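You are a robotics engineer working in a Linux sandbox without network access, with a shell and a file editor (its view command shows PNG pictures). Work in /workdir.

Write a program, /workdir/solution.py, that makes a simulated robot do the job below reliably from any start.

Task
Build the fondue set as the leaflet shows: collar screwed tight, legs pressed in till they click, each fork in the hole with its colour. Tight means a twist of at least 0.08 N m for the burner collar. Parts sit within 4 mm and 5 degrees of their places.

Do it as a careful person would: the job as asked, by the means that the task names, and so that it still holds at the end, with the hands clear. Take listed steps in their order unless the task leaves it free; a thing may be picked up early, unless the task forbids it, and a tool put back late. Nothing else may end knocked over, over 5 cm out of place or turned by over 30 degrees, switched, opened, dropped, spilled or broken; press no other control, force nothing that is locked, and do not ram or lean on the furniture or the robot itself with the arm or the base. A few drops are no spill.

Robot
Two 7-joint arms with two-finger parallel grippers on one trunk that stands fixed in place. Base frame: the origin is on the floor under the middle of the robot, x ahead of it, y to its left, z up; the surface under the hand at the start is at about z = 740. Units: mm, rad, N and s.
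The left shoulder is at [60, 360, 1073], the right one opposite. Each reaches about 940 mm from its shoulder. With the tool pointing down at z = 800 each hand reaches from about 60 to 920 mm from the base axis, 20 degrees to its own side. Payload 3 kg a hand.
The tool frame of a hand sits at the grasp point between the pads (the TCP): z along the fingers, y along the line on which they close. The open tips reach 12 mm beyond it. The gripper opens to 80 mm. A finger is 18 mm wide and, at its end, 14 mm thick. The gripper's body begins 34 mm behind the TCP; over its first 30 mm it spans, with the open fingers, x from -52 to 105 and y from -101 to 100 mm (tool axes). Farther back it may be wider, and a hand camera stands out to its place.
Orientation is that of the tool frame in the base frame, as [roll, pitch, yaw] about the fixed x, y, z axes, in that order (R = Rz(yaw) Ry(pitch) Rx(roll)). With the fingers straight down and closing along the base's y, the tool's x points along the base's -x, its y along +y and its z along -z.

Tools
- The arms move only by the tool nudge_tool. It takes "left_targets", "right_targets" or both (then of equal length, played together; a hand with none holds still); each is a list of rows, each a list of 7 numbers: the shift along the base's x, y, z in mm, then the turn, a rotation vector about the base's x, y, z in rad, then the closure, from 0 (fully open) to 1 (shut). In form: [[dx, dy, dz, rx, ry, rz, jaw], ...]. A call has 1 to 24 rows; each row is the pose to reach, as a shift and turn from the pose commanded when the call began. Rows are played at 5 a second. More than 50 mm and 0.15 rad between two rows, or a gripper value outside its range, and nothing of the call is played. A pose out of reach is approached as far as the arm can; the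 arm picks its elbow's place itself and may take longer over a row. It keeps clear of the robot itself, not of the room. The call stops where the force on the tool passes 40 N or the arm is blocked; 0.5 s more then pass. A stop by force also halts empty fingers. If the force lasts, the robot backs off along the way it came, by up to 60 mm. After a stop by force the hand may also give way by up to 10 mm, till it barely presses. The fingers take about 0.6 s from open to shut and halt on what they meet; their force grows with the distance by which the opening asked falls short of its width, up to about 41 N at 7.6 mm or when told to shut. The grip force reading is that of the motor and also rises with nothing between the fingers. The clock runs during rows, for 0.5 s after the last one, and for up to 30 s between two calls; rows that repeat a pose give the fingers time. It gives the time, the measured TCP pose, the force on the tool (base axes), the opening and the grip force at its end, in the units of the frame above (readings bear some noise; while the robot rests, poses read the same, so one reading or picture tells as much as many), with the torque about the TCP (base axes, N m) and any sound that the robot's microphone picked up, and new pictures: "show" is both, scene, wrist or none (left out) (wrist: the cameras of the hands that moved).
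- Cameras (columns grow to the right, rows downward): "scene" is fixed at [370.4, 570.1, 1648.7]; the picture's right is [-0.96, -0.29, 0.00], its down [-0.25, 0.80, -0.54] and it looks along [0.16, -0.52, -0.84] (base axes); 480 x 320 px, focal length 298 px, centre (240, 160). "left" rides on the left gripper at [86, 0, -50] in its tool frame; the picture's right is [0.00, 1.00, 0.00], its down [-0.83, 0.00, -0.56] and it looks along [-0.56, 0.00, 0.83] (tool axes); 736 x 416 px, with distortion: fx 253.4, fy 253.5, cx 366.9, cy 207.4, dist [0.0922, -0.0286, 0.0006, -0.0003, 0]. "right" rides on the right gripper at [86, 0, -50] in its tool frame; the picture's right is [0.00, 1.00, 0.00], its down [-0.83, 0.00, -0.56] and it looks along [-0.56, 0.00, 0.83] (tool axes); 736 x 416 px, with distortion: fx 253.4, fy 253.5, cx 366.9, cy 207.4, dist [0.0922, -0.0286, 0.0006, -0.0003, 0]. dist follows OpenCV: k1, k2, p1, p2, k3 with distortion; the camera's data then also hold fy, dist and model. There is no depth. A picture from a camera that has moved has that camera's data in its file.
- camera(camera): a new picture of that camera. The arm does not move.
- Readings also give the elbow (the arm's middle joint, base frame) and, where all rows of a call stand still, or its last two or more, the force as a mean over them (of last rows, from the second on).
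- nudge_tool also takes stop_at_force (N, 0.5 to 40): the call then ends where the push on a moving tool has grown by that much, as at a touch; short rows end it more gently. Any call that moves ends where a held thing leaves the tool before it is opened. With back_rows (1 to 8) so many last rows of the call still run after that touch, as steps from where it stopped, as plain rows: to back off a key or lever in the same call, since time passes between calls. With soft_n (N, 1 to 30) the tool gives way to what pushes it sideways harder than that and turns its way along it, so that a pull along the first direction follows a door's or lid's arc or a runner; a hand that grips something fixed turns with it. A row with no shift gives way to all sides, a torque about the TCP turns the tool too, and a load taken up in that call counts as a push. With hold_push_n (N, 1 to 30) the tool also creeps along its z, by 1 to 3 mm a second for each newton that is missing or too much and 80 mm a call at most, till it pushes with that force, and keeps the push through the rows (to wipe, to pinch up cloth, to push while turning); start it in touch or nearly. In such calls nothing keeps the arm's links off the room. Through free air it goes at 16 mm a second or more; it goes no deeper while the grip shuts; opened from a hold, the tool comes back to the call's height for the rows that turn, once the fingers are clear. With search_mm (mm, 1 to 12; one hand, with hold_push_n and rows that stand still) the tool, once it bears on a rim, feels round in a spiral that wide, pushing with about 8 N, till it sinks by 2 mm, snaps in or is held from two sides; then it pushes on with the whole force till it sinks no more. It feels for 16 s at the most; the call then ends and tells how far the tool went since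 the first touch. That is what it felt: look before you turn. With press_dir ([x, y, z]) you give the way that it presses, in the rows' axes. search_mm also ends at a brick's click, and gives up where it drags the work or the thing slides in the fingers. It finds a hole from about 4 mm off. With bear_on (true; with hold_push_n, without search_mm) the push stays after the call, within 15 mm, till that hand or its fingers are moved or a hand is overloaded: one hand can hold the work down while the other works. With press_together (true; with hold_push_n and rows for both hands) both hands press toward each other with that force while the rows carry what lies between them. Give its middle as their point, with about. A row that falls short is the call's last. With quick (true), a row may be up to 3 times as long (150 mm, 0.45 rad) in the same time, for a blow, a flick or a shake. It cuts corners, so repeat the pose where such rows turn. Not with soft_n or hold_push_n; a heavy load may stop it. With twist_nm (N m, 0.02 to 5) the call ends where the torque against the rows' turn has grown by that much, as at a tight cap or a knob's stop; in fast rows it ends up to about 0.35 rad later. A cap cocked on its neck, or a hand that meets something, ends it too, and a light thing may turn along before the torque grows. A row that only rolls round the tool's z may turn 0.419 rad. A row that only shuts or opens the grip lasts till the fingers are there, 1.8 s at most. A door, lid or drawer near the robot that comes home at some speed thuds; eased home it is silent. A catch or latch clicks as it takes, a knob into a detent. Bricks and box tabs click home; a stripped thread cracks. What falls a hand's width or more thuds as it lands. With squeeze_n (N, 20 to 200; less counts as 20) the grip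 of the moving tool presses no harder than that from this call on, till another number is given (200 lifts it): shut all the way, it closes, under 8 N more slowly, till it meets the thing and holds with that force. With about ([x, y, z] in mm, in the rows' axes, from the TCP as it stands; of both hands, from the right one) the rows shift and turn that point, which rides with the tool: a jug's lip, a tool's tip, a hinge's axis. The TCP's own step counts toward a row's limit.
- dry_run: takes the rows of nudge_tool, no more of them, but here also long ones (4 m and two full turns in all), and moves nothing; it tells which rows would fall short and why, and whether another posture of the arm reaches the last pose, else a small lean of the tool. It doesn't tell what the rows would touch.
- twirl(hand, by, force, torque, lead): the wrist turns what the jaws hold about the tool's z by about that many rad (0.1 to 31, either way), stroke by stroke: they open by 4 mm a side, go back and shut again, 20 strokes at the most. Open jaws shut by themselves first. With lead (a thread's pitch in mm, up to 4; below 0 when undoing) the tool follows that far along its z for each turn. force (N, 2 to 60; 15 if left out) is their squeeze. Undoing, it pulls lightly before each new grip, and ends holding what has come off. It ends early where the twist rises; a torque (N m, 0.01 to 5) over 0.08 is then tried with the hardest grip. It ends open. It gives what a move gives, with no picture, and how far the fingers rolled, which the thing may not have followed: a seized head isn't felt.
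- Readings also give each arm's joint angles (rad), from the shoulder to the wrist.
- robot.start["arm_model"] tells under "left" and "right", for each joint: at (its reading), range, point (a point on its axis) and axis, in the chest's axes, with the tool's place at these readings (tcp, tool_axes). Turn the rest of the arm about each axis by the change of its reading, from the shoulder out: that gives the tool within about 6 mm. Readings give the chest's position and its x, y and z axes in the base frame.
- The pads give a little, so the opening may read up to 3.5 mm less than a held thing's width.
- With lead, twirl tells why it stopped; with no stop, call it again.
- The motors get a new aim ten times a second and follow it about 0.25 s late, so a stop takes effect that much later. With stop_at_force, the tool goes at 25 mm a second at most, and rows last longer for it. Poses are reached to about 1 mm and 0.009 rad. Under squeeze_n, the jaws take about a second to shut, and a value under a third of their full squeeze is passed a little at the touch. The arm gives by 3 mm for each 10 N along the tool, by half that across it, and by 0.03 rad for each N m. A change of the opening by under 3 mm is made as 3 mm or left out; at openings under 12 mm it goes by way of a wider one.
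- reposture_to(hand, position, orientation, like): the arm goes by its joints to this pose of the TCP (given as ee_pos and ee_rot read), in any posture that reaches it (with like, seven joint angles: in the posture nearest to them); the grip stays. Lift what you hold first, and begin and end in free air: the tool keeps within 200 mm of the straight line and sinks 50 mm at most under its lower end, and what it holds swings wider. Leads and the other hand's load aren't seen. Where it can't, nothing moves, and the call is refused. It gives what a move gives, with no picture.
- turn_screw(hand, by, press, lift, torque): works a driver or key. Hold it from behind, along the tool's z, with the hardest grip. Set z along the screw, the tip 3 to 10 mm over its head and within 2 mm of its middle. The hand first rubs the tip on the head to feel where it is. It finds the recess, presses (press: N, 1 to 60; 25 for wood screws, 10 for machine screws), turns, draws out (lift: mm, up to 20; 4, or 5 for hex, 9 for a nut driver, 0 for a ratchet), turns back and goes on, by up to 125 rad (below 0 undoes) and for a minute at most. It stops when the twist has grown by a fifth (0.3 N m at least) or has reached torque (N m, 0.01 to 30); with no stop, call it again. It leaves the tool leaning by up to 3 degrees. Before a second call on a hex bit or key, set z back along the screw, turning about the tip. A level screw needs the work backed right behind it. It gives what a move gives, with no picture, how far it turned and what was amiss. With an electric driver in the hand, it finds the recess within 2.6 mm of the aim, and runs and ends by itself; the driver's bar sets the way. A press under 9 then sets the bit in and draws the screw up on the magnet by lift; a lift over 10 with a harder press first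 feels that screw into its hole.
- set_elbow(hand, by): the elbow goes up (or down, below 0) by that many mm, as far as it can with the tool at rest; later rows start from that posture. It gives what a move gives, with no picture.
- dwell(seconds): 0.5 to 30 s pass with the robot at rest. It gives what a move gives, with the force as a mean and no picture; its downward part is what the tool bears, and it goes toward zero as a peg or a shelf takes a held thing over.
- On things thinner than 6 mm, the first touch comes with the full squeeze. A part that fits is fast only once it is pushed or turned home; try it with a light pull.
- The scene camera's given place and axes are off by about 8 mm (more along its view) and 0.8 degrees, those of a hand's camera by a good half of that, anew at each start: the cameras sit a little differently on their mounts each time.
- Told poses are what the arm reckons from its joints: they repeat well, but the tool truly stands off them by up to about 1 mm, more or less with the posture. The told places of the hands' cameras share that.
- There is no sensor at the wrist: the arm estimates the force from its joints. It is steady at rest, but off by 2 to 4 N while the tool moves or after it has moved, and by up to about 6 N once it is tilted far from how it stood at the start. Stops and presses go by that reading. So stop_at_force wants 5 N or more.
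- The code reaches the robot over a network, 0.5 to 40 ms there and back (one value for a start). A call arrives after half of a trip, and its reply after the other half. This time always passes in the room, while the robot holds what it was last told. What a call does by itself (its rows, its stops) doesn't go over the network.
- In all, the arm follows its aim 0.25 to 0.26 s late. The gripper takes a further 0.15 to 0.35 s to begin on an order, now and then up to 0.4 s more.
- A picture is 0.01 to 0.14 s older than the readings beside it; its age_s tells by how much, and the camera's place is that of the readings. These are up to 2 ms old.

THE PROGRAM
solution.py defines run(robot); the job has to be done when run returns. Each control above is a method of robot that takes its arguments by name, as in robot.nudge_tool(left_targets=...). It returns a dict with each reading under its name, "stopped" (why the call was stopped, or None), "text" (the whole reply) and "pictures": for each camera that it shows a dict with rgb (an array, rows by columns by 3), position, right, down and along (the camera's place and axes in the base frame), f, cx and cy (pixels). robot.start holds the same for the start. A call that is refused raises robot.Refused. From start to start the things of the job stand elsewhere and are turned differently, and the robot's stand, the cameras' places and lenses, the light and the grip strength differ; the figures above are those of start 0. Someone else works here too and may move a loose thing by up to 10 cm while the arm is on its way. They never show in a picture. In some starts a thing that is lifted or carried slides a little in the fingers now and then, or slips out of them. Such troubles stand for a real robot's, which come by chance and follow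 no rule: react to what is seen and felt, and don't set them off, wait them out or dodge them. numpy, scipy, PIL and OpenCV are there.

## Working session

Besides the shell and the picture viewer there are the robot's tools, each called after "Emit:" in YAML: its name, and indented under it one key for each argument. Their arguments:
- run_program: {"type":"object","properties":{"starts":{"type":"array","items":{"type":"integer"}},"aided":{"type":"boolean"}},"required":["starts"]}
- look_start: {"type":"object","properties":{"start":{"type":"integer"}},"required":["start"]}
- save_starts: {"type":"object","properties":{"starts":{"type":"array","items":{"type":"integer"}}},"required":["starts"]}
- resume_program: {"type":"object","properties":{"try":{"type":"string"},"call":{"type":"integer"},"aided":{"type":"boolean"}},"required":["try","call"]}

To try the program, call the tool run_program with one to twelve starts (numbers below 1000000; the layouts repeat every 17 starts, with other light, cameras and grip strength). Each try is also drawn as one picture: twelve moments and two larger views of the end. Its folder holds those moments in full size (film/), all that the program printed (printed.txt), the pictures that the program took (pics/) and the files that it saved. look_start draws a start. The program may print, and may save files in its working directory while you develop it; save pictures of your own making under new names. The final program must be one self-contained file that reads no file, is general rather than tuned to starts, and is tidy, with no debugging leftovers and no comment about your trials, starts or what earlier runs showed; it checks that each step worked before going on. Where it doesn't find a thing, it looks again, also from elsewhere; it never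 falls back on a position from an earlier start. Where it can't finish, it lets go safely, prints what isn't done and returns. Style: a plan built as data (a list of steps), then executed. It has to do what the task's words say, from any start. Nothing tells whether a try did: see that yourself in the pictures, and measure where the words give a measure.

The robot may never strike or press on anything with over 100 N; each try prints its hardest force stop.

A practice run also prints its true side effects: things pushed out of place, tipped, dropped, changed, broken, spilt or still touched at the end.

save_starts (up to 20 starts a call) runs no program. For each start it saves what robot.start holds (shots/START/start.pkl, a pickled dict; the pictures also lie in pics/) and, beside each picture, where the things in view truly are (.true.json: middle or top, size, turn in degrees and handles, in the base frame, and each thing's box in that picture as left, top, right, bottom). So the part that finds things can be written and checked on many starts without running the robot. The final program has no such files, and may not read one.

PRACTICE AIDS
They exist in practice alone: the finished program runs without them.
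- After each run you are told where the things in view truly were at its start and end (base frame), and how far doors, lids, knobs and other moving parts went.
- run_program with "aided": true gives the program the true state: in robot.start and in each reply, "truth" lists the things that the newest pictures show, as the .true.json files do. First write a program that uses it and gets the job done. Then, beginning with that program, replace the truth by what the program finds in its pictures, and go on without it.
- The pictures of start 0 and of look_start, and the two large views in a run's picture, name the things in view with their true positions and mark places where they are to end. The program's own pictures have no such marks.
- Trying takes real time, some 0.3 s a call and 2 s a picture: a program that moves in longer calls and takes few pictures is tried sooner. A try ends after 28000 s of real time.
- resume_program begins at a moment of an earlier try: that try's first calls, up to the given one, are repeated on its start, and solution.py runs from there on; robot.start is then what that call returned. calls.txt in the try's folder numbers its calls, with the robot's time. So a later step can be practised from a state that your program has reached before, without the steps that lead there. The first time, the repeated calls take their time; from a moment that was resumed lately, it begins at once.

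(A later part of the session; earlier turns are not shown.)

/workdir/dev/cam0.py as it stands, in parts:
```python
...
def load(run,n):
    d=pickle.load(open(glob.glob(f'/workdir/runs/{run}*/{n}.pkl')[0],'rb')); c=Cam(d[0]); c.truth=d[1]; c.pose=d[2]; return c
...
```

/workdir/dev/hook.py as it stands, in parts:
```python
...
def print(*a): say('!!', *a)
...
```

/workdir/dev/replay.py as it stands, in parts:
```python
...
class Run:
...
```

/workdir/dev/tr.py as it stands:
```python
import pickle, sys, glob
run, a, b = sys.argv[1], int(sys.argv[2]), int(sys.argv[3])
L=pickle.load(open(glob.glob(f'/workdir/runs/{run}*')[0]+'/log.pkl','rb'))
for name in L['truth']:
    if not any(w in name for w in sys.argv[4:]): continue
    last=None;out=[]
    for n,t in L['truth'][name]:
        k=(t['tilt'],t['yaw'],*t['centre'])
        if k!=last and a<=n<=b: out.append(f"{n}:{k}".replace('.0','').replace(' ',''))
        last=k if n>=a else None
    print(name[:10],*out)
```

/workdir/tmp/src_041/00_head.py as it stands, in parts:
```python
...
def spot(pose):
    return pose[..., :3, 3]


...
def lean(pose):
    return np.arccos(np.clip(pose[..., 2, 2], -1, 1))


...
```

```bash
cd /workdir && grep -v '    fit' runs/043_start109/log.txt | awk -F'[][]' '$2>=200' | cut -c1-230 | uniq | grep -v "stopped in row [0-9]* $" | head -90; python3 dev/tr.py 043_start109 200 600 blue
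```

```text
[205] === 16 blue fork t=397 real=556
[205]   pick left [645. 454. 760.] cost 2.8 grip [ 10.   0. 200.] z [-0.96  0.   -0.28] q [-0.33  0.19  0.16  2.56  0.22  0.12 -0.42]
[219]   picked: op 10.6 F [-0.1  1.3 -0.1] M [-0.11  0.11 -0.02]
[221]   set down at [680. 560. 746.]
[222]    l {} [581.7 545.2 804.3] F [-0.1  1.8 -0.9] op 0.0 | stopped in row 10 (left hand): the held thing left the tool; the commanded pose is now the measured one
[223] !! Mishap with the blue fork: it slipped out of the fingers.
[231]     fallen blue fork 2 160 0.32 [666. 511. 752.] 85 (8.6, [660.0, 512.0, 746.0], 90)
[239]     fallen blue fork 3 30 0.32 [660. 513. 743.] 89 (3.7, [660.0, 512.0, 746.0], 90)
[239]   found again blue fork [660.1 513.3 745.6] lean 89 board [-22. 506. -19.] (1.3, [660.0, 512.0, 746.0], 90)
[239]   rescue blue fork
[239] !! Mishap with the blue fork: no hand can take it.
[239]   rescue blue fork
[239] !! Mishap with the blue fork: no hand can take it.
[239]   rescue blue fork
[239] !! Mishap with the blue fork: no hand can take it.
[239]   rescue blue fork
[239] !! Mishap with the blue fork: no hand can take it.
[239]   rescue blue fork
[239] !! Mishap with the blue fork: no hand can take it.
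[239]   rescue blue fork
[239] !! Mishap with the blue fork: no hand can take it.
[239]   rescue blue fork
[239] !! Mishap with the blue fork: no hand can take it.
[239]   rescue blue fork
[239] !! Mishap with the blue fork: no hand can take it.
[239]   rescue blue fork
[239] !! Mishap with the blue fork: no hand can take it.
[239] === 17 green fork t=458 real=637
[239]   pick left [642. 318. 760.] cost 1.0 grip [  4.   0. 153.] z [-0.96  0.   -0.28] q [ 0.1   0.27 -0.03  2.45 -0.03  0.14  0.07]
[251]   picked: op 10.9 F [ 0.5  0.6 -0.4] M [-0.07  0.05  0.2 ]
[252]    l {} [597.1 319.6 798. ] F [-0.2  0.  -0.4] op 0.0 | stopped in row 6 (left hand): the held thing left the tool; the commanded pose is now the measured one
[253] !! Mishap with the green fork: it slipped out of the fingers.
[262]     fallen green fork 2 160 0.31 [641. 317. 759.] 90 (1.5, [641.0, 318.0, 760.0], 90)
[266]     fallen green fork 3 30 0.33 [642. 318. 758.] 89 (2.2, [641.0, 318.0, 760.0], 90)
[266]   found again green fork [641.8 317.5 758. ] lean 90 board [-35. 310.  -7.] (2.2, [641.0, 318.0, 760.0], 90)
[266]   pick left [642. 318. 758.] cost 1.0 grip [  4.   0. 138.] z [-0.96  0.   -0.28] q [ 0.1   0.31 -0.02  2.4  -0.03  0.16  0.08]
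[277]   picked: op 10.9 F [-0.1  1.1 -1.2] M [ 0.06 -0.08 -0.03]
[279]   insert
[295]   inserted at [ 2.76 -2.44  4.41] F [-0.5 -3.2 -1.3]
[296]   pressed [650.9 157.3 905.5] [-1.5 -3.2  2.5] [-0.45 -0.03 -0.03]
[308] === 18 yellow fork t=608 real=797
[308]   pick left [645. 490. 760.] cost 1.8 grip [ 10.   0. 200.] z [-0.96  0.   -0.28] q [-0.41  0.2   0.17  2.53  0.28  0.15 -0.55]
[321]   picked: op 10.4 F [ 0.3  0.2 -0.7] M [ 0.    0.09 -0.04]
[323]   insert
[341]   inserted at [ 3.62 -3.65  3.02] F [-0.4 -0.5  0.2]
[342]   pressed [616.7 159.6 968.2] [-1.2 -0.4 11. ] [-0.19  0.37 -0.01]
[354] === 19 red fork t=690 real=888
[354]   pick left [643. 387. 759.] cost 0.8 grip [  4.   0. 153.] z [-0.96  0.   -0.28] q [-0.1   0.27  0.05  2.45  0.08  0.14 -0.16]
[364]   picked: op 10.6 F [0.3 0.4 0.4] M [-0.08 -0.01  0.04]
[366]   insert
[384]   inserted at [ 3.43 -2.52  3.14] F [ 0.7 -1.6 -0.9]
[385]   pressed [598.  158.3 919. ] [-0.7 -0.6  3.7] [-0.27  0.2  -0.03]
[398]   rescue blue fork
[398]   pick left [659. 511. 746.] cost 5.1 grip [ 13.   0. 160.] z [-0.88  0.    0.48] q [-0.23  0.62 -0.01  1.7  -0.12  1.33 -0.18]
[409]   picked: op 10.1 F [-1.4  0.9  1.9] M [-0.07 -0.29  0.09]
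[411]   set down at [750. 350. 746.]
[427]     fallen blue fork 2 160 0.42 [751. 350. 742.] 87 (3.9, [750.0, 349.0, 746.0], 90)
[431]     fallen blue fork 3 30 0.42 [750. 349. 744.] 89 (2.4, [750.0, 349.0, 746.0], 90)
[431]   found again blue fork [750.4 348.6 745.6] lean 89 board [ 74. 344. -20.] (0.7, [750.0, 349.0, 746.0], 90)
[431]   rescue blue fork
[431]   pick left [750. 349. 746.] cost 1.0 grip [  7.   0. 206.] z [-1.  0. -0.] q [-0.12  0.71 -0.    1.61 -0.02  0.83 -1.67]
[444]   picked: op 10.6 F [-1.3  0.9 -1. ] M [ 0.08 -0.14 -0.05]
[446]   set down at [715. 245. 746.]
[464]     fallen blue fork 2 160 0.41 [714. 246. 745.] 89 (2.1, [712.0, 245.0, 746.0], 90)
[468]     fallen blue fork 3 30 0.42 [713. 245. 745.] 90 (1.8, [712.0, 245.0, 746.0], 90)
[468]   found again blue fork [713.2 245.5 746.5] lean 90 board [ 39. 240. -19.] (1.4, [712.0, 245.0, 746.0], 90)
[468]   rescue blue fork
[468]   pick left [713. 245. 746.] cost 0.9 grip [  7.   0. 206.] z [-1.  0. -0.] q [ 0.15  0.94 -0.    1.19  0.    1.02  0.14]
[479]   picked: op 10.6 F [-0.5 -0.2 -1. ] M [ 0.04 -0.05  0.1 ]
[481]   set down at [715. 245. 746.]
[498]     fallen blue fork 2 160 0.41 [714. 243. 743.] 87 (3.4, [714.0, 245.0, 746.0], 90)
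[502]     fallen blue fork 3 30 0.42 [715. 245. 745.] 90 (1.2, [714.0, 245.0, 746.0], 90)
[502]   found again blue fork [714.9 245.2 746.8] lean 91 board [ 41. 240. -19.] (1.3, [714.0, 245.0, 746.0], 90)
[502]   rescue blue fork
[502]   pick left [715. 245. 747.] cost 0.9 grip [  7.   0. 206.] z [-1.  0. -0.] q [ 0.15  0.95 -0.    1.17  0.    1.03  0.15]
[513]   picked: op 10.6 F [-0.6  1.4  0.4] M [-0.12 -0.03  0.11]
[515]   set down at [715. 245. 746.]
[531]     fallen blue fork 2 160 0.41 [715. 243. 743.] 87 (3.3, [715.0, 245.0, 746.0], 90)
[535]     fallen blue fork 3 30 0.41 [715. 245. 745.] 90 (0.8, [715.0, 245.0, 746.0], 90)
[535]   found again blue fork [715.3 244.8 746.8] lean 91 board [ 41. 239. -19.] (0.9, [715.0, 245.0, 746.0], 90)
[535]   rescue blue fork
[535]   pick left [715. 245. 747.] cost 0.9 grip [  7.   0. 206.] z [-1.  0. -0.] q [ 0.15  0.95 -0.    1.16  0.    1.04  0.15]
[548]   picked: op 10.6 F [-1.2 -0.8  1.4] M [-0.07 -0.07 -0.01]
[550]   set down at [715. 245. 746.]
[566]     fallen blue fork 2 160 0.41 [716. 243. 743.] 86 (4.1, [714.0, 245.0, 746.0], 90)
[570]     fallen blue fork 3 30 0.41 [715. 246. 745.] 90 (1.2, [714.0, 245.0, 746.0], 90)
[570]   found again blue fork [714.9 245.5 747.6] lean 91 board [ 41. 240. -18.] (1.9, [714.0, 245.0, 746.0], 90)
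[570]   rescue blue fork
[570]   pick left [715. 246. 748.] cost 1.0 grip [  7.   0. 206.] z [-1.  0. -0.] q [ 0.15  0.96 -0.    1.15  0.    1.05  0.14]
[578]    l {'stop_at_force': 8.0} [812.5 245.3 752.6] F [-0.7  1.   0.1] op 26.3 | the left forearm leant on something, up to 5 N
blue dippi 200:(90,-91,645,454,760) 220:(90,-91,645,454,795) 222:(90,-92,660,512,746) 409:(90,-91,660,512,746) 410:(90,-91,660,512,780) 412:(94,-146,725,402,814) 413:(91,180,750,350,771) 415:(91,179,750,349,755) 416:(90,-180,750,349,746) 444:(90,-179,750,349,746) 445:(90,-179,750,349,781) 447:(88,142,714,283,777) 448:(89,99,707,249,779) 449:(89,99,708,248,779) 450:(89,90,712,245,768) 452:(88,91,712,245,750) 453:(90,90,713,245,746) 454:(90,90,712,245,746) 480:(90,90,713,245,781) 482:(89,90,714,245,771) 484:(89,90,714,245,754) 485:(90,90,714,245,746) 514:(90,90,715,245,780) 516:(89,90,714,245,772) 518:(89,91,715,245,754) 519:(90,90,715,245,746) 549:(90,90,714,245,780) 551:(89,90,715,245,772) 553:(89,90,714,245,755) 554:(90,90,714,245,746)
```

```bash
cd /workdir && awk -F'[][]' '$2>=402 && $2<=497' runs/043_start112/log.txt | grep -v 'stopped in row' | cut -c1-150 | head -70; ls runs/043_start112/pics | head -3; ls runs/043_start112/pics | wc -l; cat dev/replay.py; cat dev/show.sh
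```

```text
[402]   picked: op 10.8 F [-0.4  0.9 -1.1] M [0.09 0.1  0.03]
[404]     fit stand leg x1 -1.00 d [0. 0. 0.] [0. 0. 0.]
[404]     fit stand leg x1 -1.00 d [0. 0. 0.] [0. 0. 0.]
[404]   insert
[417]     fit red fork x1 0.27 d [-0.26 -0.   -0.97] [ 0.  -1.4  0. ]
[417]     fit board x1 0.79 d [-0.81  0.35  0.04] [-0.1  0.  -0. ]
[417]     fit base x2 0.54 d [-0.26  0.31  0.03] [-0.  -0.   0.1]
[423]     fit red fork x2 0.27 d [-0.25  0.1  -0.94] [-0.2 -0.9 -0.6]
[423]     fit red fork x2 0.41 d [ 0.   -0.15  0.04] [-0.  -0.3 -0.3]
[423]     fit board x1 0.79 d [0.26 0.35 0.05] [-0.  -0.  -0.1]
[423]     fit base x3 0.62 d [-0.27  0.27  0.12] [ 0.  -0.1  0. ]
[431]     fit red fork x2 0.26 d [-0.6   0.11 -1.55] [-0.7 -2.8 -2. ]
[431]     fit red fork x2 0.36 d [-0.8  -0.16  0.51] [ 0.2  1.6 -0.9]
[431]     fit board x1 0.79 d [-0.33 -0.26  0.14] [-0.1  0.  -0. ]
[431]     fit base x3 0.59 d [0.04 0.17 0.01] [ 0.  -0.1  0.1]
[457]     fit red fork x2 0.26 d [-0.66  0.01 -1.  ] [-1.1 -3.4 -3.4]
[457]     fit red fork x2 0.40 d [-0.36  0.09 -0.1 ] [-0.1  0.6 -0.4]
[457]     fit board x1 0.77 d [0.03 0.22 0.04] [0.1 0.1 0.1]
[457]     fit base x3 0.65 d [-0.15  0.46 -0.13] [ 0.  -0.1  0. ]
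[465]   inserted at [ 2.54 -3.8   6.49] F [-0.2  0.8  0.4]
[466]   pressed [475.9 192.4 905.4] [-2.6  2.1  0.4] [ 0.05 -0.13  0.04]
[481]     fit board x2 0.75 d [ 0.83 -0.43 -0.26] [ 0.1 -0.1  0. ]
[481]     fit red fork x2 0.35 d [-0.19  0.41 -0.19] [-0.8 -7.  -0. ]
[489]     fit board x3 0.71 d [ 0.28 -0.07 -0.05] [ 0.  -0.1 -0. ]
[489]     fit red fork x3 0.23 d [ 0.13 -0.44  0.13] [-1.  -1.6  0. ]
[497]     fit board x3 0.71 d [ 0.58 -0.38 -0.09] [-0.  -0.1  0.1]
[497]     fit red fork x3 0.27 d [-0.39 -0.57  2.74] [ 0.3 -7.4 -0. ]
[497] !! Mishap with the red fork: it does not sit right.
000_left.json
000_left.png
000_right.json
246
from lib import *
import json
KINDS = {k.name: k for k in list(globals().values()) + list(FORKS.values()) if isinstance(k, Kind)}
class Fake:
    class Refused(Exception): pass
    def __init__(s, n=0): s.start = pickle.load(open(f'/workdir/shots/{n}/start.pkl', 'rb'))
class Run:
    def __init__(s, name):
        s.dir = sorted(glob.glob(f'/workdir/runs/{name}*'))[0]; s.log = pickle.load(open(s.dir + '/log.pkl', 'rb')); s.fits = s.log['fits']
        cams = [int(l.split()[0]) for l in open(s.dir + '/calls.txt') if l.split()[-1] == 'camera']
        pics = sorted((f for f in glob.glob(s.dir + '/pics/*.png') if not os.path.basename(f).startswith('000')), key=lambda f: int(os.path.basename(f).split('_')[0]))
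        s.pics = dict(zip(cams[::-1], pics[::-1]))
    def scene(s, st):
        sc = Scene(Fake()); sc.level, sc.floor, sc.low, sc.high = st['level'], st['floor'], st['low'], st['high']
        sc.things = [Thing(KINDS[k], p, q) for k, p, q in st['things']]; sc.board = sc.things[0]
        for a, (m, j, h, g, l) in zip(sc.arms, st['arms']): a.mount, a.jaw, a.held, a.grip, a.span = m, j, None if h is None else sc.things[h], g, l
        return sc
    def view(s, sc, i):
        f = s.pics[i['n']]; P = json.load(open(f[:-3] + 'json'))
        P['rgb'] = cv2.imread(f)[..., ::-1]; sc.arms[0].readings.update(i['arms'])
        skin = np.concatenate([a.skin() for a in sc.arms])
        return View(P, i['tool'], i['mount'], i['hand'], skin[length(skin - spot(i['tool'] @ i['mount'])) > 45])
    def load(s, n, kind=None, which=0):
        f = [f for f in s.fits if f['n'] == n and (kind is None or kind in f['kind'])][which]; sc = s.scene(f['state']); V = [s.view(sc, i) for i in f['views']]
        things = [sc.things[k] for k in f['things']]; sc.expose(V, *things)
        return f, sc, V, KINDS.get(f['kind']) or Kind('base', np.zeros((1, 3)), [f['edges']]), things
def pic_view(R, n, mounts=None):
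    f = R.pics[n]; P = json.load(open(f[:-3] + 'json')); P['rgb'] = cv2.imread(f)[..., ::-1]; hand = 'left' if 'left' in f else 'right'
    sc = Scene(Fake()); arm = sc.arms[hand == 'right']
    cam = shift(*P['position']); cam[:3, :3] = Rotation.from_matrix(np.transpose([P[k] for k in ('right', 'down', 'along')])).as_matrix()
    tool = cam @ inverse(arm.mount); v = View(P, tool, mounts[hand] if mounts else arm.mount, hand, apply(tool, hand_skin(80)[length(hand_skin(80) - spot(arm.mount)) > 45])); v.hide_behind(np.zeros((0, 3)), 10); v.n = n; v.age = P['age_s']
    return v
if __name__ == '__main__':
    R = Run(sys.argv[1]); ims = []; size = int(os.environ.get('S', 420))
    for a in sys.argv[2:]:
        n, *k = a.split(':'); f, sc, V, kind, th = R.load(int(n), k[0] if k else None, -1)
        for v in V if os.environ.get('ALL') else V[-1:]: ims.append(overlay(v, [(kind, f['best'])], size, pad=int(os.environ.get('PAD', 15)), full=bool(os.environ.get('FULL'))))
    montage('a', ims, min(len(ims), int(os.environ.get('C', 3))))
#!/bin/bash
# show.sh RUN [from call] [to call]: the log without routine pick fits
awk -F'[][]' -v a=${2:-0} -v b=${3:-99999} '/  pick /{p=1} /picked|!!/{p=0} !(p && /  fit / && $0 !~ / 0\.[0-3][0-9] d| -1.00 d/) && (($2>=a && $2<=b) || $0 !~ /^\[/)' $(ls -d /workdir/runs/$1* | head -1)/log.txt | sed -E "s, ?.? stops so far: [0-9]+. the hardest at [0-9]+ N,,g" | grep -vE "[lr] \{\} .* op [0-9.]+ *\|? *$" | sed -E 's/ +/ /g; s/\[ /[/g' | cut -c1-${W:-230}
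```

```bash
cd /workdir && cat src/20_vision.py
```

```text
# -------------------------------------------------------------------------------------------- vision

# Each colour is a box in (brightness, redness, yellowness), all relative to the table's white.
COLOURS = {
    "black": ((0.0, -0.12, -0.15), (0.42, 0.16, 0.22)),
    "soot": ((0.0, -0.12, -0.15), (0.36, 0.07, 0.1)),
    "dim": ((0.0, -0.12, -0.15), (0.6, 0.16, 0.22)),
    "any": ((0, -1, -1), (9, 1, 1)),
    "light": ((0.4, -1, -1), (9, 1, 1)),
    "table": ((0.55, -0.04, -0.04), (9, 0.04, 0.05)),
    "white": ((0.7, -0.04, -0.04), (9, 0.05, 0.08)),
    "beige": ((0.25, -0.03, 0.025), (1.1, 0.06, 0.16)),
    "wood": ((0.35, 0.06, 0.1), (1.3, 0.2, 0.28)),
    "red": ((0.15, 0.27, 0.0), (1.2, 1, 0.36)),
    "yellow": ((0.4, -0.02, 0.22), (1.3, 0.15, 0.6)),
    "green": ((0.15, -1, 0.0), (1.2, -0.06, 0.4)),
    "blue": ((0.15, -1, -1), (1.2, 0.0, -0.1)),
    "purple": ((0.15, 0.07, -1), (1.2, 0.3, -0.04)),
}
COLOUR_BLUR = np.array([0.12, 0.025, 0.025], np.float32)
NEAREST = 35.0      # what is closer to a camera does not show properly


def resemblance(shades, colour):
    low, high = np.array(COLOURS[colour], np.float32)
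    outside = np.maximum(np.maximum(low - shades, shades - high), 0) / COLOUR_BLUR
    return np.exp(-(outside ** 2).sum(-1))


class View:
    """A picture of a hand camera, with the pose of that hand."""

    def __init__(self, picture, tool, mount, hand, robot_skin):
        self.tool, self.mount, self.hand, self.robot_skin = tool, mount, hand, robot_skin
        self.focal = np.array([picture["f"], picture.get("fy", picture["f"])], np.float32)
        self.centre = np.array([picture["cx"], picture["cy"]], np.float32)
        self.lens = [float(k) for k in picture.get("dist", np.zeros(5))]
        self.image = cv2.GaussianBlur(np.asarray(picture["rgb"], np.float32), (0, 0), 0.7)
        self.size = np.array(self.image.shape[1::-1])
        self.veil = None
        self.slack = np.array((0.4, 0.4, 0.4, 0.001, 0.001, 0.001))       # how far the camera may be off

    @property
    def camera(self):
        return self.tool @ self.mount

    @cached_property
    def shades(self):
        bright = self.image.mean(-1)
        tint = np.ptp(self.image, axis=-1) / (bright + 1)
        pale = (bright >= np.percentile(bright, 40)) & (bright > 50)
        pale &= tint <= np.percentile(tint[pale], 25)
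        red, green, blue = np.moveaxis(self.image / np.median(self.image[pale], 0), -1, 0)
        total = red + green + blue
        return np.stack([total / 3, (red - green) / (total + 0.1), ((red + green) / 2 - blue) / (total + 0.1)], -1)

    @cached_property
    def slopes(self):
        """Per pixel: the edge's direction as a doubled angle, scaled by how clear it is, and the slope of brightness."""
        dx, dy = (cv2.Sobel(self.image, cv2.CV_32F, *order) for order in ((1, 0), (0, 1)))
        xx, yy, xy = (cv2.GaussianBlur((a * b).sum(-1), (0, 0), 0.9) for a, b in ((dx, dx), (dy, dy), (dx, dy)))
        power = xx + yy + max(8 * np.median(xx + yy), 1500)
        return np.stack([(xx - yy) / power, 2 * xy / power, dx.sum(-1), dy.sum(-1)], -1)

    def project(self, points):
        """Pixels and depths of points, and which of them lie in the picture."""
        camera = self.camera.astype(points.dtype)
        x, y, depth = np.moveaxis((points - spot(camera)) @ camera[:3, :3], -1, 0)
        x, y = np.clip(np.stack([x, y]) / np.maximum(depth, 1), -2, 2)
        k1, k2, p1, p2, k3 = self.lens
        r2 = x * x + y * y
        gain = 1 + r2 * (k1 + r2 * (k2 + r2 * k3))
        u = (x * gain + 2 * p1 * x * y + p2 * (r2 + 2 * x * x)) * self.focal[0] + self.centre[0]
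        v = (y * gain + 2 * p2 * x * y + p1 * (r2 + 2 * y * y)) * self.focal[1] + self.centre[1]
        inside = (depth > 12) & (r2 < 3) & (u > 1) & (v > 1) & (u < self.size[0] - 2) & (v < self.size[1] - 2)
        return np.stack([u, v], -1), depth, inside

    def sample(self, layer, pixels):
        u, v = (np.clip(pixels[..., k] + 0.5, 0, self.size[k] - 1).astype(np.int32) for k in (0, 1))
        return layer[v, u]

    def hide_behind(self, clutter, allowance):
        """From now on, ignore what lies more than the allowance behind the robot or these surface points."""
        pixels, depth, inside = self.project(np.r_[self.robot_skin, clutter].astype(np.float32))
        self.veil = np.full(self.image.shape[:2], 1e4, np.float32)
        bands = (12, 45, 70, 110, 180, 300, 2000)
        for near, far in zip(bands, bands[1:]):
            chosen = inside & (depth >= near) & (depth < far)
            layer = np.full_like(self.veil, 1e4)
            np.minimum.at(layer, tuple(np.rint(pixels[chosen, ::-1]).astype(int).T), depth[chosen] + allowance)
            width = int(2.5 * self.focal[0] / max(near, 30)) * 2 + 1
            self.veil = np.minimum(self.veil, cv2.erode(layer, np.ones((width, width), np.uint8)))

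    def sight(self, points):
        pixels, depth, inside = self.project(points)
        return pixels, inside & (depth > NEAREST) & (depth < self.sample(self.veil, pixels))

    def trace(self, edges, poses):
        """Where edge points lie at these poses: in space, in the picture, their normals there, and if they show."""
        points, tangents = apply(poses, edges[:, :3]), rotate(poses, edges[:, 3:6])
        to_eye = spot(self.camera).astype(points.dtype) - points
        across, limb = np.cross(tangents, to_eye), edges[:, 9:10]
        ratio = np.minimum(limb / (length(across)[..., None] + 1e-3), 1)
        across = unit(across)
        points = points + limb * (across * np.sqrt(1 - ratio ** 2) + np.cross(across, tangents) * ratio)
        pixels, seen = self.sight(points)
        along = unit(self.project(points + tangents)[0] - pixels)
        seen &= ((rotate(poses, edges[:, 6:9]) * unit(to_eye)).sum(-1) >= 0.2 * length(edges[:, 6:9])) & (ratio[..., 0] < 0.8)
        return points, pixels, np.stack([-along[..., 1], along[..., 0]], -1), seen

    def blank_out(self, edges, pose):
        """Takes the edges of a known thing out of the picture, so that nothing else is credited with them."""
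        points, pixels, normals, seen = self.trace(edges, pose)
        along = normals[:, ::-1] * (4, -4) * self.focal / length(points - spot(self.camera))[:, None]
        cv2.polylines(self.slopes, np.rint(np.stack([pixels - along, pixels + along], 1)[seen]).astype(np.int32), False, 0, 3)

    def silhouette(self, colour):
        """Leaves nothing of the picture but the shapes that have this colour."""
        self.image = cv2.cvtColor(200 - 100 * resemblance(self.shades, colour), cv2.COLOR_GRAY2RGB)

    def edge_support(self, edges, poses):
        """For each pose: how clearly the picture bears the visible edges out (0 to 1), and the share that is visible."""
        if poses.ndim == 3 and len(poses) * len(edges) > 100_000:       # in halves, to spare memory
            return np.hstack([self.edge_support(edges, half) for half in np.array_split(poses, 2)])
        _, pixels, normals, seen = self.trace(edges, poses.astype(np.float32))
        cos2, sin2, dx, dy = np.moveaxis(self.sample(self.slopes, pixels), -1, 0)
        nx, ny = np.moveaxis(normals, -1, 0)
        tones = edges[:, 10] * (edges[:, 10] != WIRE)
        support = np.maximum(cos2 * (nx * nx - ny * ny) + 2 * sin2 * nx * ny, 0) * (tones * (nx * dx + ny * dy) >= 0)
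        return (support * seen).sum(-1) / (seen.sum(-1) + min(5, 0.05 * len(edges))), seen.mean(-1)

    def colour_at(self, colour, points):
        """How well the colour at points agrees (0 to 1); what cannot be seen counts as fair."""
        pixels, seen = self.sight(points)
        return np.where(seen, resemblance(self.sample(self.shades, pixels), colour), 0.6)

    def find_edges(self, pixels, normals, tones, window):
        """Offsets along the normals to the edges that are really there, and how far each can be trusted."""
        steps = np.arange(-np.ceil(window) - 3.5, np.ceil(window) + 3.6, 0.5)
        probe = pixels[:, None] + steps[:, None] * normals[:, None]
        along = normals[:, None, ::-1] * (1, -1)
        profile = sum(cv2.remap(self.image, (probe + k * along).astype(np.float32), None, cv2.INTER_CUBIC) for k in (-1, 0, 1)) / 3
        rise, middle = profile[:, 6:-4] - profile[:, 4:-6], profile[:, 5:-5]
        ridge = np.sqrt(np.maximum(((middle - profile[:, :-10]) * (middle - profile[:, 10:])).sum(-1), 0))
        strength = np.where(tones[:, None] == WIRE, ridge, length(rise) * (tones[:, None] * rise.sum(-1) >= 0))
        before, here, after, steps = strength[:, :-2], strength[:, 1:-1], strength[:, 2:], steps[6:-6]
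        peaks = np.where((here >= before) & (here > after), here, 0)
        best = np.arange(len(pixels)), np.argmax(np.sqrt(peaks) * np.exp(-0.5 * (steps / window) ** 2), 1)
        fine = 0.25 * (before - after)[best] / np.minimum((before - 2 * here + after)[best], -1e-6)
        return steps[best[1]] + np.clip(fine, -0.5, 0.5), np.clip((peaks[best] - 2) / 10, 0, 1)


def twist(amounts):
    return shift(*np.moveaxis(amounts[..., :3], -1, 0)) @ turn(amounts[..., 3:])


@dataclass
class Guess:
    """A part's supposed pose, and how far it may be off along and about the axes of a frame."""
    kind: Kind
    pose: np.ndarray
    slack: tuple
    frame: np.ndarray = None
    change: np.ndarray = field(default_factory=lambda: np.zeros(6))
    veils: dict = field(default_factory=dict)       # the views that count for it, if not all, and what hides it in each
    merit: float = None                             # its likeness once it is fitted, unless it is out of sight

    def __post_init__(self):
        self.slack = np.array(self.slack, float)
        if self.frame is None:
            self.frame = shift(*apply(self.pose, [self.kind.middle])[0])

    def changed_by(self, change):
        return self.frame @ twist(change) @ inverse(self.frame) @ self.pose

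    @property
    def best(self):
        return self.changed_by(self.change)

    def refuted(self, least):
        return self.merit is not None and self.merit < least


def resting(mm, rad):
    return mm, mm, 0.3, 0.003, 0.003, rad


def home_in(views, guess, rounds=4, count=400):
    """Tries poses all over the guess's slack, then ever closer around the best one."""
    noise = np.random.default_rng(0).standard_normal((rounds, count, 6))
    noise[:, 0] = 0
    edges = guess.kind.edges[::1 + len(guess.kind.edges) // 160]
    for k in range(rounds):
        changes = guess.change + noise[k] * guess.slack * 0.45 ** k
        poses = guess.changed_by(changes)
        supports, shares = np.stack([view.edge_support(edges, poses) for view in views], 1)
        merit = (supports * shares).sum(0) / (shares.sum(0) + 0.05) - 0.004 * ((changes / guess.slack) ** 2).sum(1)
        guess.change = changes[np.argmax(merit)]


def adjust(views, guesses, windows=(2.5, 1.8, 1.3, 1.0), mount_slack=None):
    """Least squares on the edges, for the guesses and the cameras together.

    Each view may be a little off by itself; with mount_slack the views of a hand share one error. Returns the fitted mounts.
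    """
    cameras = [view.hand if mount_slack else view for view in views]
    slots = [len(guesses) + cameras.index(camera) for camera in cameras]
    mounts = [view.mount for view in views]
    state = np.array([guess.change for guess in guesses] + [np.zeros(6)] * len(views))
    stiffness = np.concatenate([guess.slack for guess in guesses] + [mount_slack or view.slack for view in views]) ** -2.0

    def effect(slopes, points, frame_):
        return np.c_[slopes @ frame_[:3, :3], np.cross(points - spot(frame_), slopes) @ frame_[:3, :3]]

    for window in np.repeat(windows, 2):
        normal, pull = np.diag(stiffness), -stiffness * state.ravel()
        for (view, slot), (index, guess) in product(zip(views, slots), enumerate(guesses)):
            if guess.veils and view not in guess.veils:
                continue
            view.veil = guess.veils.get(view, view.veil)
            *traced, seen = view.trace(guess.kind.edges, guess.best)
            points, pixels, normals = (column[seen] for column in traced)
            if not seen.any():
                continue
            zoom = np.clip(100 / length(points - spot(view.camera)), 1, 4)[:, None]
            offsets, trust = view.find_edges(pixels, normals * zoom, guess.kind.edges[seen, 10], window)
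            weights = trust / (1 + (offsets / (0.35 * window)) ** 2)
            slopes = ((view.project(points[:, None] + 0.1 * np.eye(3))[0] - pixels[:, None]) * normals[:, None]).sum(-1) / 0.1 / zoom
            rows = np.zeros((len(points),) + state.shape)
            rows[:, index] = effect(slopes, points, guess.frame @ shift(*guess.change[:3]))
            rows[:, slot] = -effect(slopes, points, view.camera)
            rows = rows.reshape(len(points), -1)
            normal += (rows.T * weights) @ rows
            pull += rows.T @ (weights * offsets)
        state = state + np.linalg.solve(normal, pull).reshape(state.shape)
        for guess, change in zip(guesses, state):
            guess.change = change
        for view, mount, slot in zip(views, mounts, slots):
            view.mount = mount @ twist(state[slot])
    fitted = [view.mount for view in views]
    for view, mount in zip(views, mounts):
        view.mount = mount
    return fitted


@contextmanager
def remounted(views, mounts):
    """Lets the views have other mounts for a while."""
    former = [view.mount for view in views]
    for view, mount in zip(views, mounts):
        view.mount = mount
    yield
    for view, mount in zip(views, former):
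        view.mount = mount


def likeness(views, kind, poses, close=False):
    """How well the views agree with the part at each pose (0 to 1); near and full views count most.

    In close views, with the hand's shadow on it, colour counts for less and a glimpse of the part will do.
    """
    total = weight = seen = 0
    for view in views:
        support, share = view.edge_support(kind.edges, poses)
        colours = [view.colour_at(colour, apply(poses, points)).mean(-1) for colour, points in kind.swatches]
        tint = 0.7 + 0.3 * np.mean(colours, 0) if close else 0.2 + 0.4 * np.mean(colours, 0) + 0.4 * np.min(colours, 0)
        worth = (share * 300 / length(spot(view.camera) - apply(poses, [kind.middle])[..., 0, :])) ** 2
        total, weight, seen = total + worth * support * tint, weight + worth, np.maximum(seen, share)
    return total / (weight + 1e-9) * np.minimum(1, seen / (0.05 if close else 0.55))


def best_apart(kind, poses, merits, count):
    """Indices of the best poses, leaving out those that lie where a better one does."""
    corners = apply(poses, kind.middle + np.outer((-0.5, 0.5), Z if kind.folds == 0 else X) * kind.radius * (kind.folds < 2))
    left, chosen = np.argsort(-merits), []
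    while len(left) and len(chosen) < count:
        chosen.append(left[0])
        left = left[length(corners[left] - corners[left[0]]).max(-1) > 15]
    return chosen


def sweep(view, kind, rest, low, high, count):
    """The likeliest poses of a part that lies like rest within a rectangle, judged from one view."""
    marks = [(colour, point) for colour, points in kind.swatches for point in apply(rest, points)]
    anchor = spot(rest) if kind.hub else marks[0][1]
    gap = 2.5 if kind.hub else max(2.5, kind.radius / 60)
    grid = np.stack(np.meshgrid(*(np.arange(a, b, gap) for a, b in zip(low, high)), anchor[2]), -1).reshape(-1, 3)
    grid = grid[length(grid - spot(view.camera)) < 520].astype(np.float32)
    if kind.hub:
        hub, grid = np.concatenate(kind.outlines[:kind.hub], dtype=np.float32), grid[view.project(grid)[2]]
        for samples, keep in ((10, 3000), (100, 100)):
            support, share = view.edge_support(hub[::1 + len(hub) // samples], shift(*(grid - anchor).T) @ rest)
            grid = grid[np.argsort(-support * np.minimum(share, 0.6))[:keep]]
    else:
        grid = grid[view.colour_at(marks[0][0], grid) > 0.65]
    swing = kind.swing / kind.folds if kind.folds else np.pi * (lean(rest) > 0.1)
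    arm = length(apply(rest, kind.edges[:, :3])[:, :2] - anchor[:2]).max()
    turns = turn(Z, np.linspace(-swing, swing, int(swing * arm / gap) + 1, endpoint=False))
    places, yaws = np.divmod(np.arange(len(grid) * len(turns)), len(turns))
    flaws = np.zeros(len(places))
    for colour, point in marks:
        flaws += 1 - view.colour_at(colour, grid[places] + np.float32(rotate(turns, [point - anchor])[:, 0])[yaws])
        keep = flaws <= max(0.8, np.median(flaws)) if len(flaws) > 15000 else slice(None)
        places, yaws, flaws = places[keep], yaws[keep], flaws[keep]
    poses = shift(*grid[places].T) @ (turns @ shift(*-anchor) @ rest)[yaws]
    on_table = ((spot(poses)[:, :2] > low) & (spot(poses)[:, :2] < high)).all(1)
    poses, colours = poses[on_table], np.maximum(1 - 1.5 * flaws[on_table] / len(marks), 0)
    if not len(poses):
        return []
    for samples, keep in ((20, 600), (160, 200)):
        support, share = view.edge_support(kind.edges[::1 + len(kind.edges) // samples], poses)
        merits = support * np.minimum(share / 0.4, 1) * colours
        order = np.argsort(-merits)[:keep]
        poses, colours, merits = poses[order], colours[order], merits[order]
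    return [poses[k] for k in best_apart(kind, poses, merits, count)]


def search(views, kind, rest, low, high, count):
    """Up to count (likeness, pose) pairs for a part within a rectangle, the best first."""
    poses = np.array([pose for view in views for pose in sweep(view, kind, rest, low, high, count + 1)])
    found = []
    for k in best_apart(kind, poses, likeness(views, kind, poses), count + 3) if len(poses) else ():
        guess = Guess(kind, poses[k], resting(3, 3 / kind.radius))
        near = [view for view in views if view.edge_support(kind.edges, poses[k])[1] > 0.15]
        if near:
            home_in(near, guess, 2, 150)
            adjust(near, [guess], windows=(2, 1.2))
            found.append(guess.best)
    if not found:
        return []
    merits = likeness(views, kind, np.array(found))
    return [(merits[k], found[k]) for k in best_apart(kind, np.array(found), merits, count)]


def table_outline(views, height):
    """The low and high corner of the table's top, from where its colour shows."""
    xs, ys = np.arange(100.0, 1300, 5), np.arange(-1100.0, 1100, 5)
    grid = np.stack(np.meshgrid(xs, ys, height, indexing="ij"), -1)[:, :, 0]
    votes = np.zeros(grid.shape[:2])
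    for view in views:
        pixels, seen = view.sight(grid)
        pale = resemblance(view.sample(view.shades, pixels), "table")
        votes += seen * (pale - 0.4) / length(grid - spot(view.camera)) ** 3
    top = cv2.morphologyEx((votes > 0).astype(np.uint8), cv2.MORPH_OPEN, np.ones((7, 7), np.uint8))
    _, labels, stats, _ = cv2.connectedComponentsWithStats(top)
    top = labels == 1 + np.argmax(stats[1:, cv2.CC_STAT_AREA])
    columns = top[:, top.any(0)]
    front, back = np.percentile(columns.argmax(0), 25), np.percentile(len(xs) - 1 - columns[::-1].argmax(0), 40)
    return np.array([xs[int(front)], ys[top.any(0)][0]]), np.array([xs[int(back)], ys[top.any(0)][-1]])


def calibrate(close, far, board_poses):
    """Fits the board and the cameras' mounts to the close views, from each first guess, and then to the far views too.

    Returns (likeness, board, mounts).
    """
    def fitted(views, pose, windows):
        guess = Guess(BOARD, pose, (20, 20, 10, 0.001, 0.001, 0.1))
        mounts = adjust(views, [guess], windows, (8, 8, 15, 0.02, 0.02, 0.02))
        with remounted(views, mounts):
            return likeness(views, BOARD, guess.best), guess.best, {view.hand: view.mount for view in views}

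    _, pose, mounts = max((fitted(close, pose, (14, 12, 10, 8, 6, 4, 3, 2)) for pose in board_poses), key=lambda result: result[0])
    with remounted(close + far, [mounts[view.hand] for view in close + far]):
        return fitted(close + far, pose, (8, 6, 5, 4, 3, 2, 1.5, 1))
```

```bash
cd /workdir/dev && ALL=1 PAD=40 S=400 python3 replay.py 043_start112 423:fork 431:fork 457:fork && ls -la ../tmp/a.png; python3 - <<'E'
from replay import *
R=Run('043_start112')
for f in R.fits:
    if 400<f['n']<460 and 'fork' in f['kind']:
        print(f['n'], '%.2f'%f['m'], 'lean pose %.1f best %.1f'%(np.degrees(lean(f['pose'])), np.degrees(lean(f['best']))), spot(f['best']).round(1), [ (v['n'], spot(v['tool']@v['mount']).round()) for v in f['views']])
E
```

```text
-rw-r--r-- 1 agent agent 725798 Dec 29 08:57 ../tmp/a.png
401 0.56 lean pose 90.1 best 90.1 [657.  369.1 760.4] [(401, array([424., 389., 790.]))]
401 0.66 lean pose 90.1 best 90.0 [657.1 369.3 760.4] [(399, array([425., 390., 817.])), (401, array([424., 389., 790.]))]
417 0.27 lean pose 0.5 best 1.8 [479.4 187.2 855.5] [(417, array([ 485., -111., 1025.]))]
423 0.27 lean pose 0.5 best 1.3 [480.7 185.5 855.5] [(419, array([ 485., -111., 1025.])), (423, array([708.,  58., 931.]))]
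423 0.41 lean pose 7.2 best 7.5 [467.1 186.5 860.3] [(419, array([ 485., -111., 1025.])), (423, array([708.,  58., 931.]))]
431 0.26 lean pose 0.1 best 3.6 [476.  181.6 817.5] [(426, array([708.,  58., 931.])), (431, array([ 399., -133.,  964.]))]
431 0.36 lean pose 16.1 best 14.5 [451.3 183.1 785.6] [(426, array([708.,  58., 931.])), (431, array([ 399., -133.,  964.]))]
457 0.26 lean pose 0.1 best 5.0 [475.7 177.  814.4] [(453, array([ 485., -109., 1026.])), (457, array([684.,  72., 981.]))]
457 0.40 lean pose 13.9 best 13.3 [452.9 183.8 810.9] [(453, array([ 485., -109., 1026.])), (457, array([684.,  72., 981.]))]
```

View /workdir/tmp/a.png

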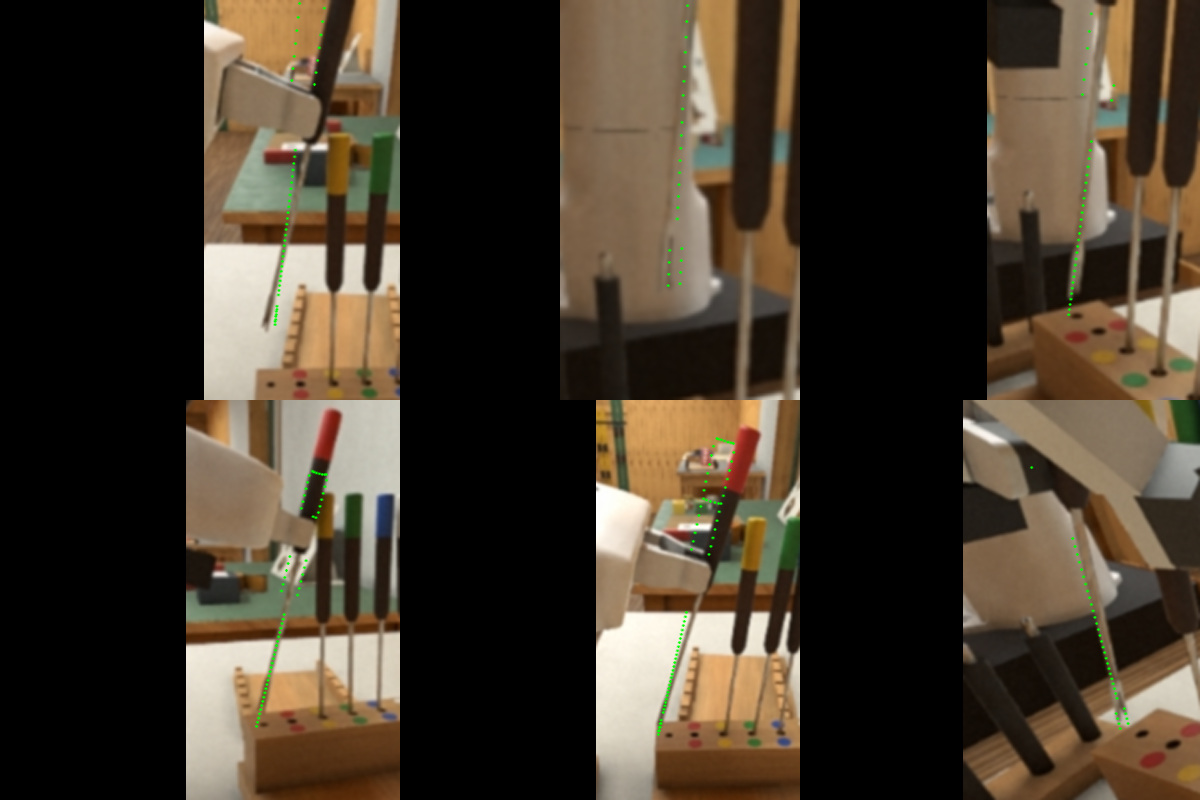

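```bash
cd /workdir/dev && cat lib.py | head -30; python3 - <<'E'
import pickle, glob, numpy as np
out=[]
for r in sorted(glob.glob('/workdir/runs/04[23]*')):
    L=pickle.load(open(r+'/log.pkl','rb'))
    best={}
    for f in L['fits']:
        held=[a[2] for a in f['state']['arms'] if a[2] is not None]
        if 'fork' in f['kind'] and 'rail' not in f['kind'] and held and f['m'] is not None:
            best.setdefault((f['n'],len(f['views'])),[]).append(f['m'])
    out+=[(r[-12:],n,v,np.round(m,2).tolist()) for (n,v),m in best.items()]
for v in (1,2):
    m=np.array([o[3][0] for o in out if o[2]==v]); print(v,len(m),np.percentile(m,[0,2,5,10,25,50,75]).round(2))
print([o for o in out if o[3][0]<0.45])
E
```

```text
import sys, glob, pickle, time, os
for _f in sorted(glob.glob('/workdir/src/*.py')):
    exec(compile(open(_f).read(), _f, 'exec'), globals())
np.set_printoptions(precision=2, suppress=True, linewidth=200)
def save(n, im): cv2.imwrite(f'/workdir/tmp/{n}.png', np.ascontiguousarray(im[..., ::-1]))
NOM = np.array([[0, -.8274, -.5616, 86], [1, 0, 0, 0], [0, -.5616, .8274, -50], [0, 0, 0, 1.]])
def P4(p, R):
    M = np.eye(4); M[:3, :3] = R; M[:3, 3] = p; return M
def fingers0(op):
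    f = np.r_[box_skin((-10, 0, -6), (10, 14, 12)), box_skin((-10, 4, -20), (10, 20, -6)), box_skin((-10, 6, -36), (10, 26, -20))] + (0, op / 2, 0)
    return np.r_[f, f * (1, -1, 1), box_skin((-22, -101, -60), (22, 101, -34))]
CALS = pickle.load(open('/workdir/dev/cals.pkl', 'rb'))
def dataset(s, cal=True):
    D, T, A = pickle.load(open(glob.glob(f'/workdir/runs/00[67]_start{s}/data.pkl')[0], 'rb'))
    out = []
    for tag, h, P, pose, op in D:
        e = CALS[s][4:10] if h == 'left' else CALS[s][10:16]
        tool = P4(*pose)
        v = View(P, tool, NOM @ twist(np.r_[e[:3], e[3:] / 100]) if cal else NOM, h, apply(tool, fingers0(op))); v.tag = tag
        v.hide_behind(np.zeros((0, 3)), 10); out.append(v)
    return out, T
def truth_pose(t, table=740):
    n = t['name']; c = np.array(t['centre'], float); yaw = np.radians(t['yaw']); base = shift(c[0], c[1], table)
    if n == 'fondue board': return BOARD, base @ turn(Z, yaw + np.pi / 2) @ shift(z=BOARD_TOP)
    if n == 'burner bowl': return BURNER, base @ turn(Z, yaw + np.pi / 2) @ shift(29.3)
    if n == 'cheese pot': return POT, base @ turn(Z, yaw - np.pi / 2) @ shift(-39.5)
    if n == 'fork rail': return RAIL, base @ turn(Z, yaw + np.pi / 2)
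    if n == 'stand leg': return LEG, base @ shift(z=7)
    if 'dipping' in n: return FORKS[n.split()[0]], base @ turn(Z, yaw + np.pi / 2) @ shift(107.5, 0, 20) @ LYING
    k = {'fuel cup': CUP, 'snuffer': SNUFFER, 'pot ring': RING, 'pickle bowl': BOWL, 'burner collar': COLLAR}[n]
1 365 [0.27 0.45 0.48 0.5  0.55 0.59 0.65]
2 6 [0.26 0.26 0.26 0.26 0.26 0.34 0.49]
[('042_start109', 302, 1, [0.43]), ('042_start109', 345, 1, [0.44]), ('043_start104', 367, 1, [0.28]), ('043_start104', 372, 2, [0.4, 0.44]), ('043_start105', 272, 1, [0.43]), ('043_start105', 401, 1, [0.42]), ('043_start112', 417, 1, [0.27]), ('043_start112', 423, 2, [0.27, 0.41]), ('043_start112', 431, 2, [0.26, 0.36]), ('043_start112', 457, 2, [0.26, 0.4]), ('043_start121', 146, 1, [0.44, 0.52])]
```

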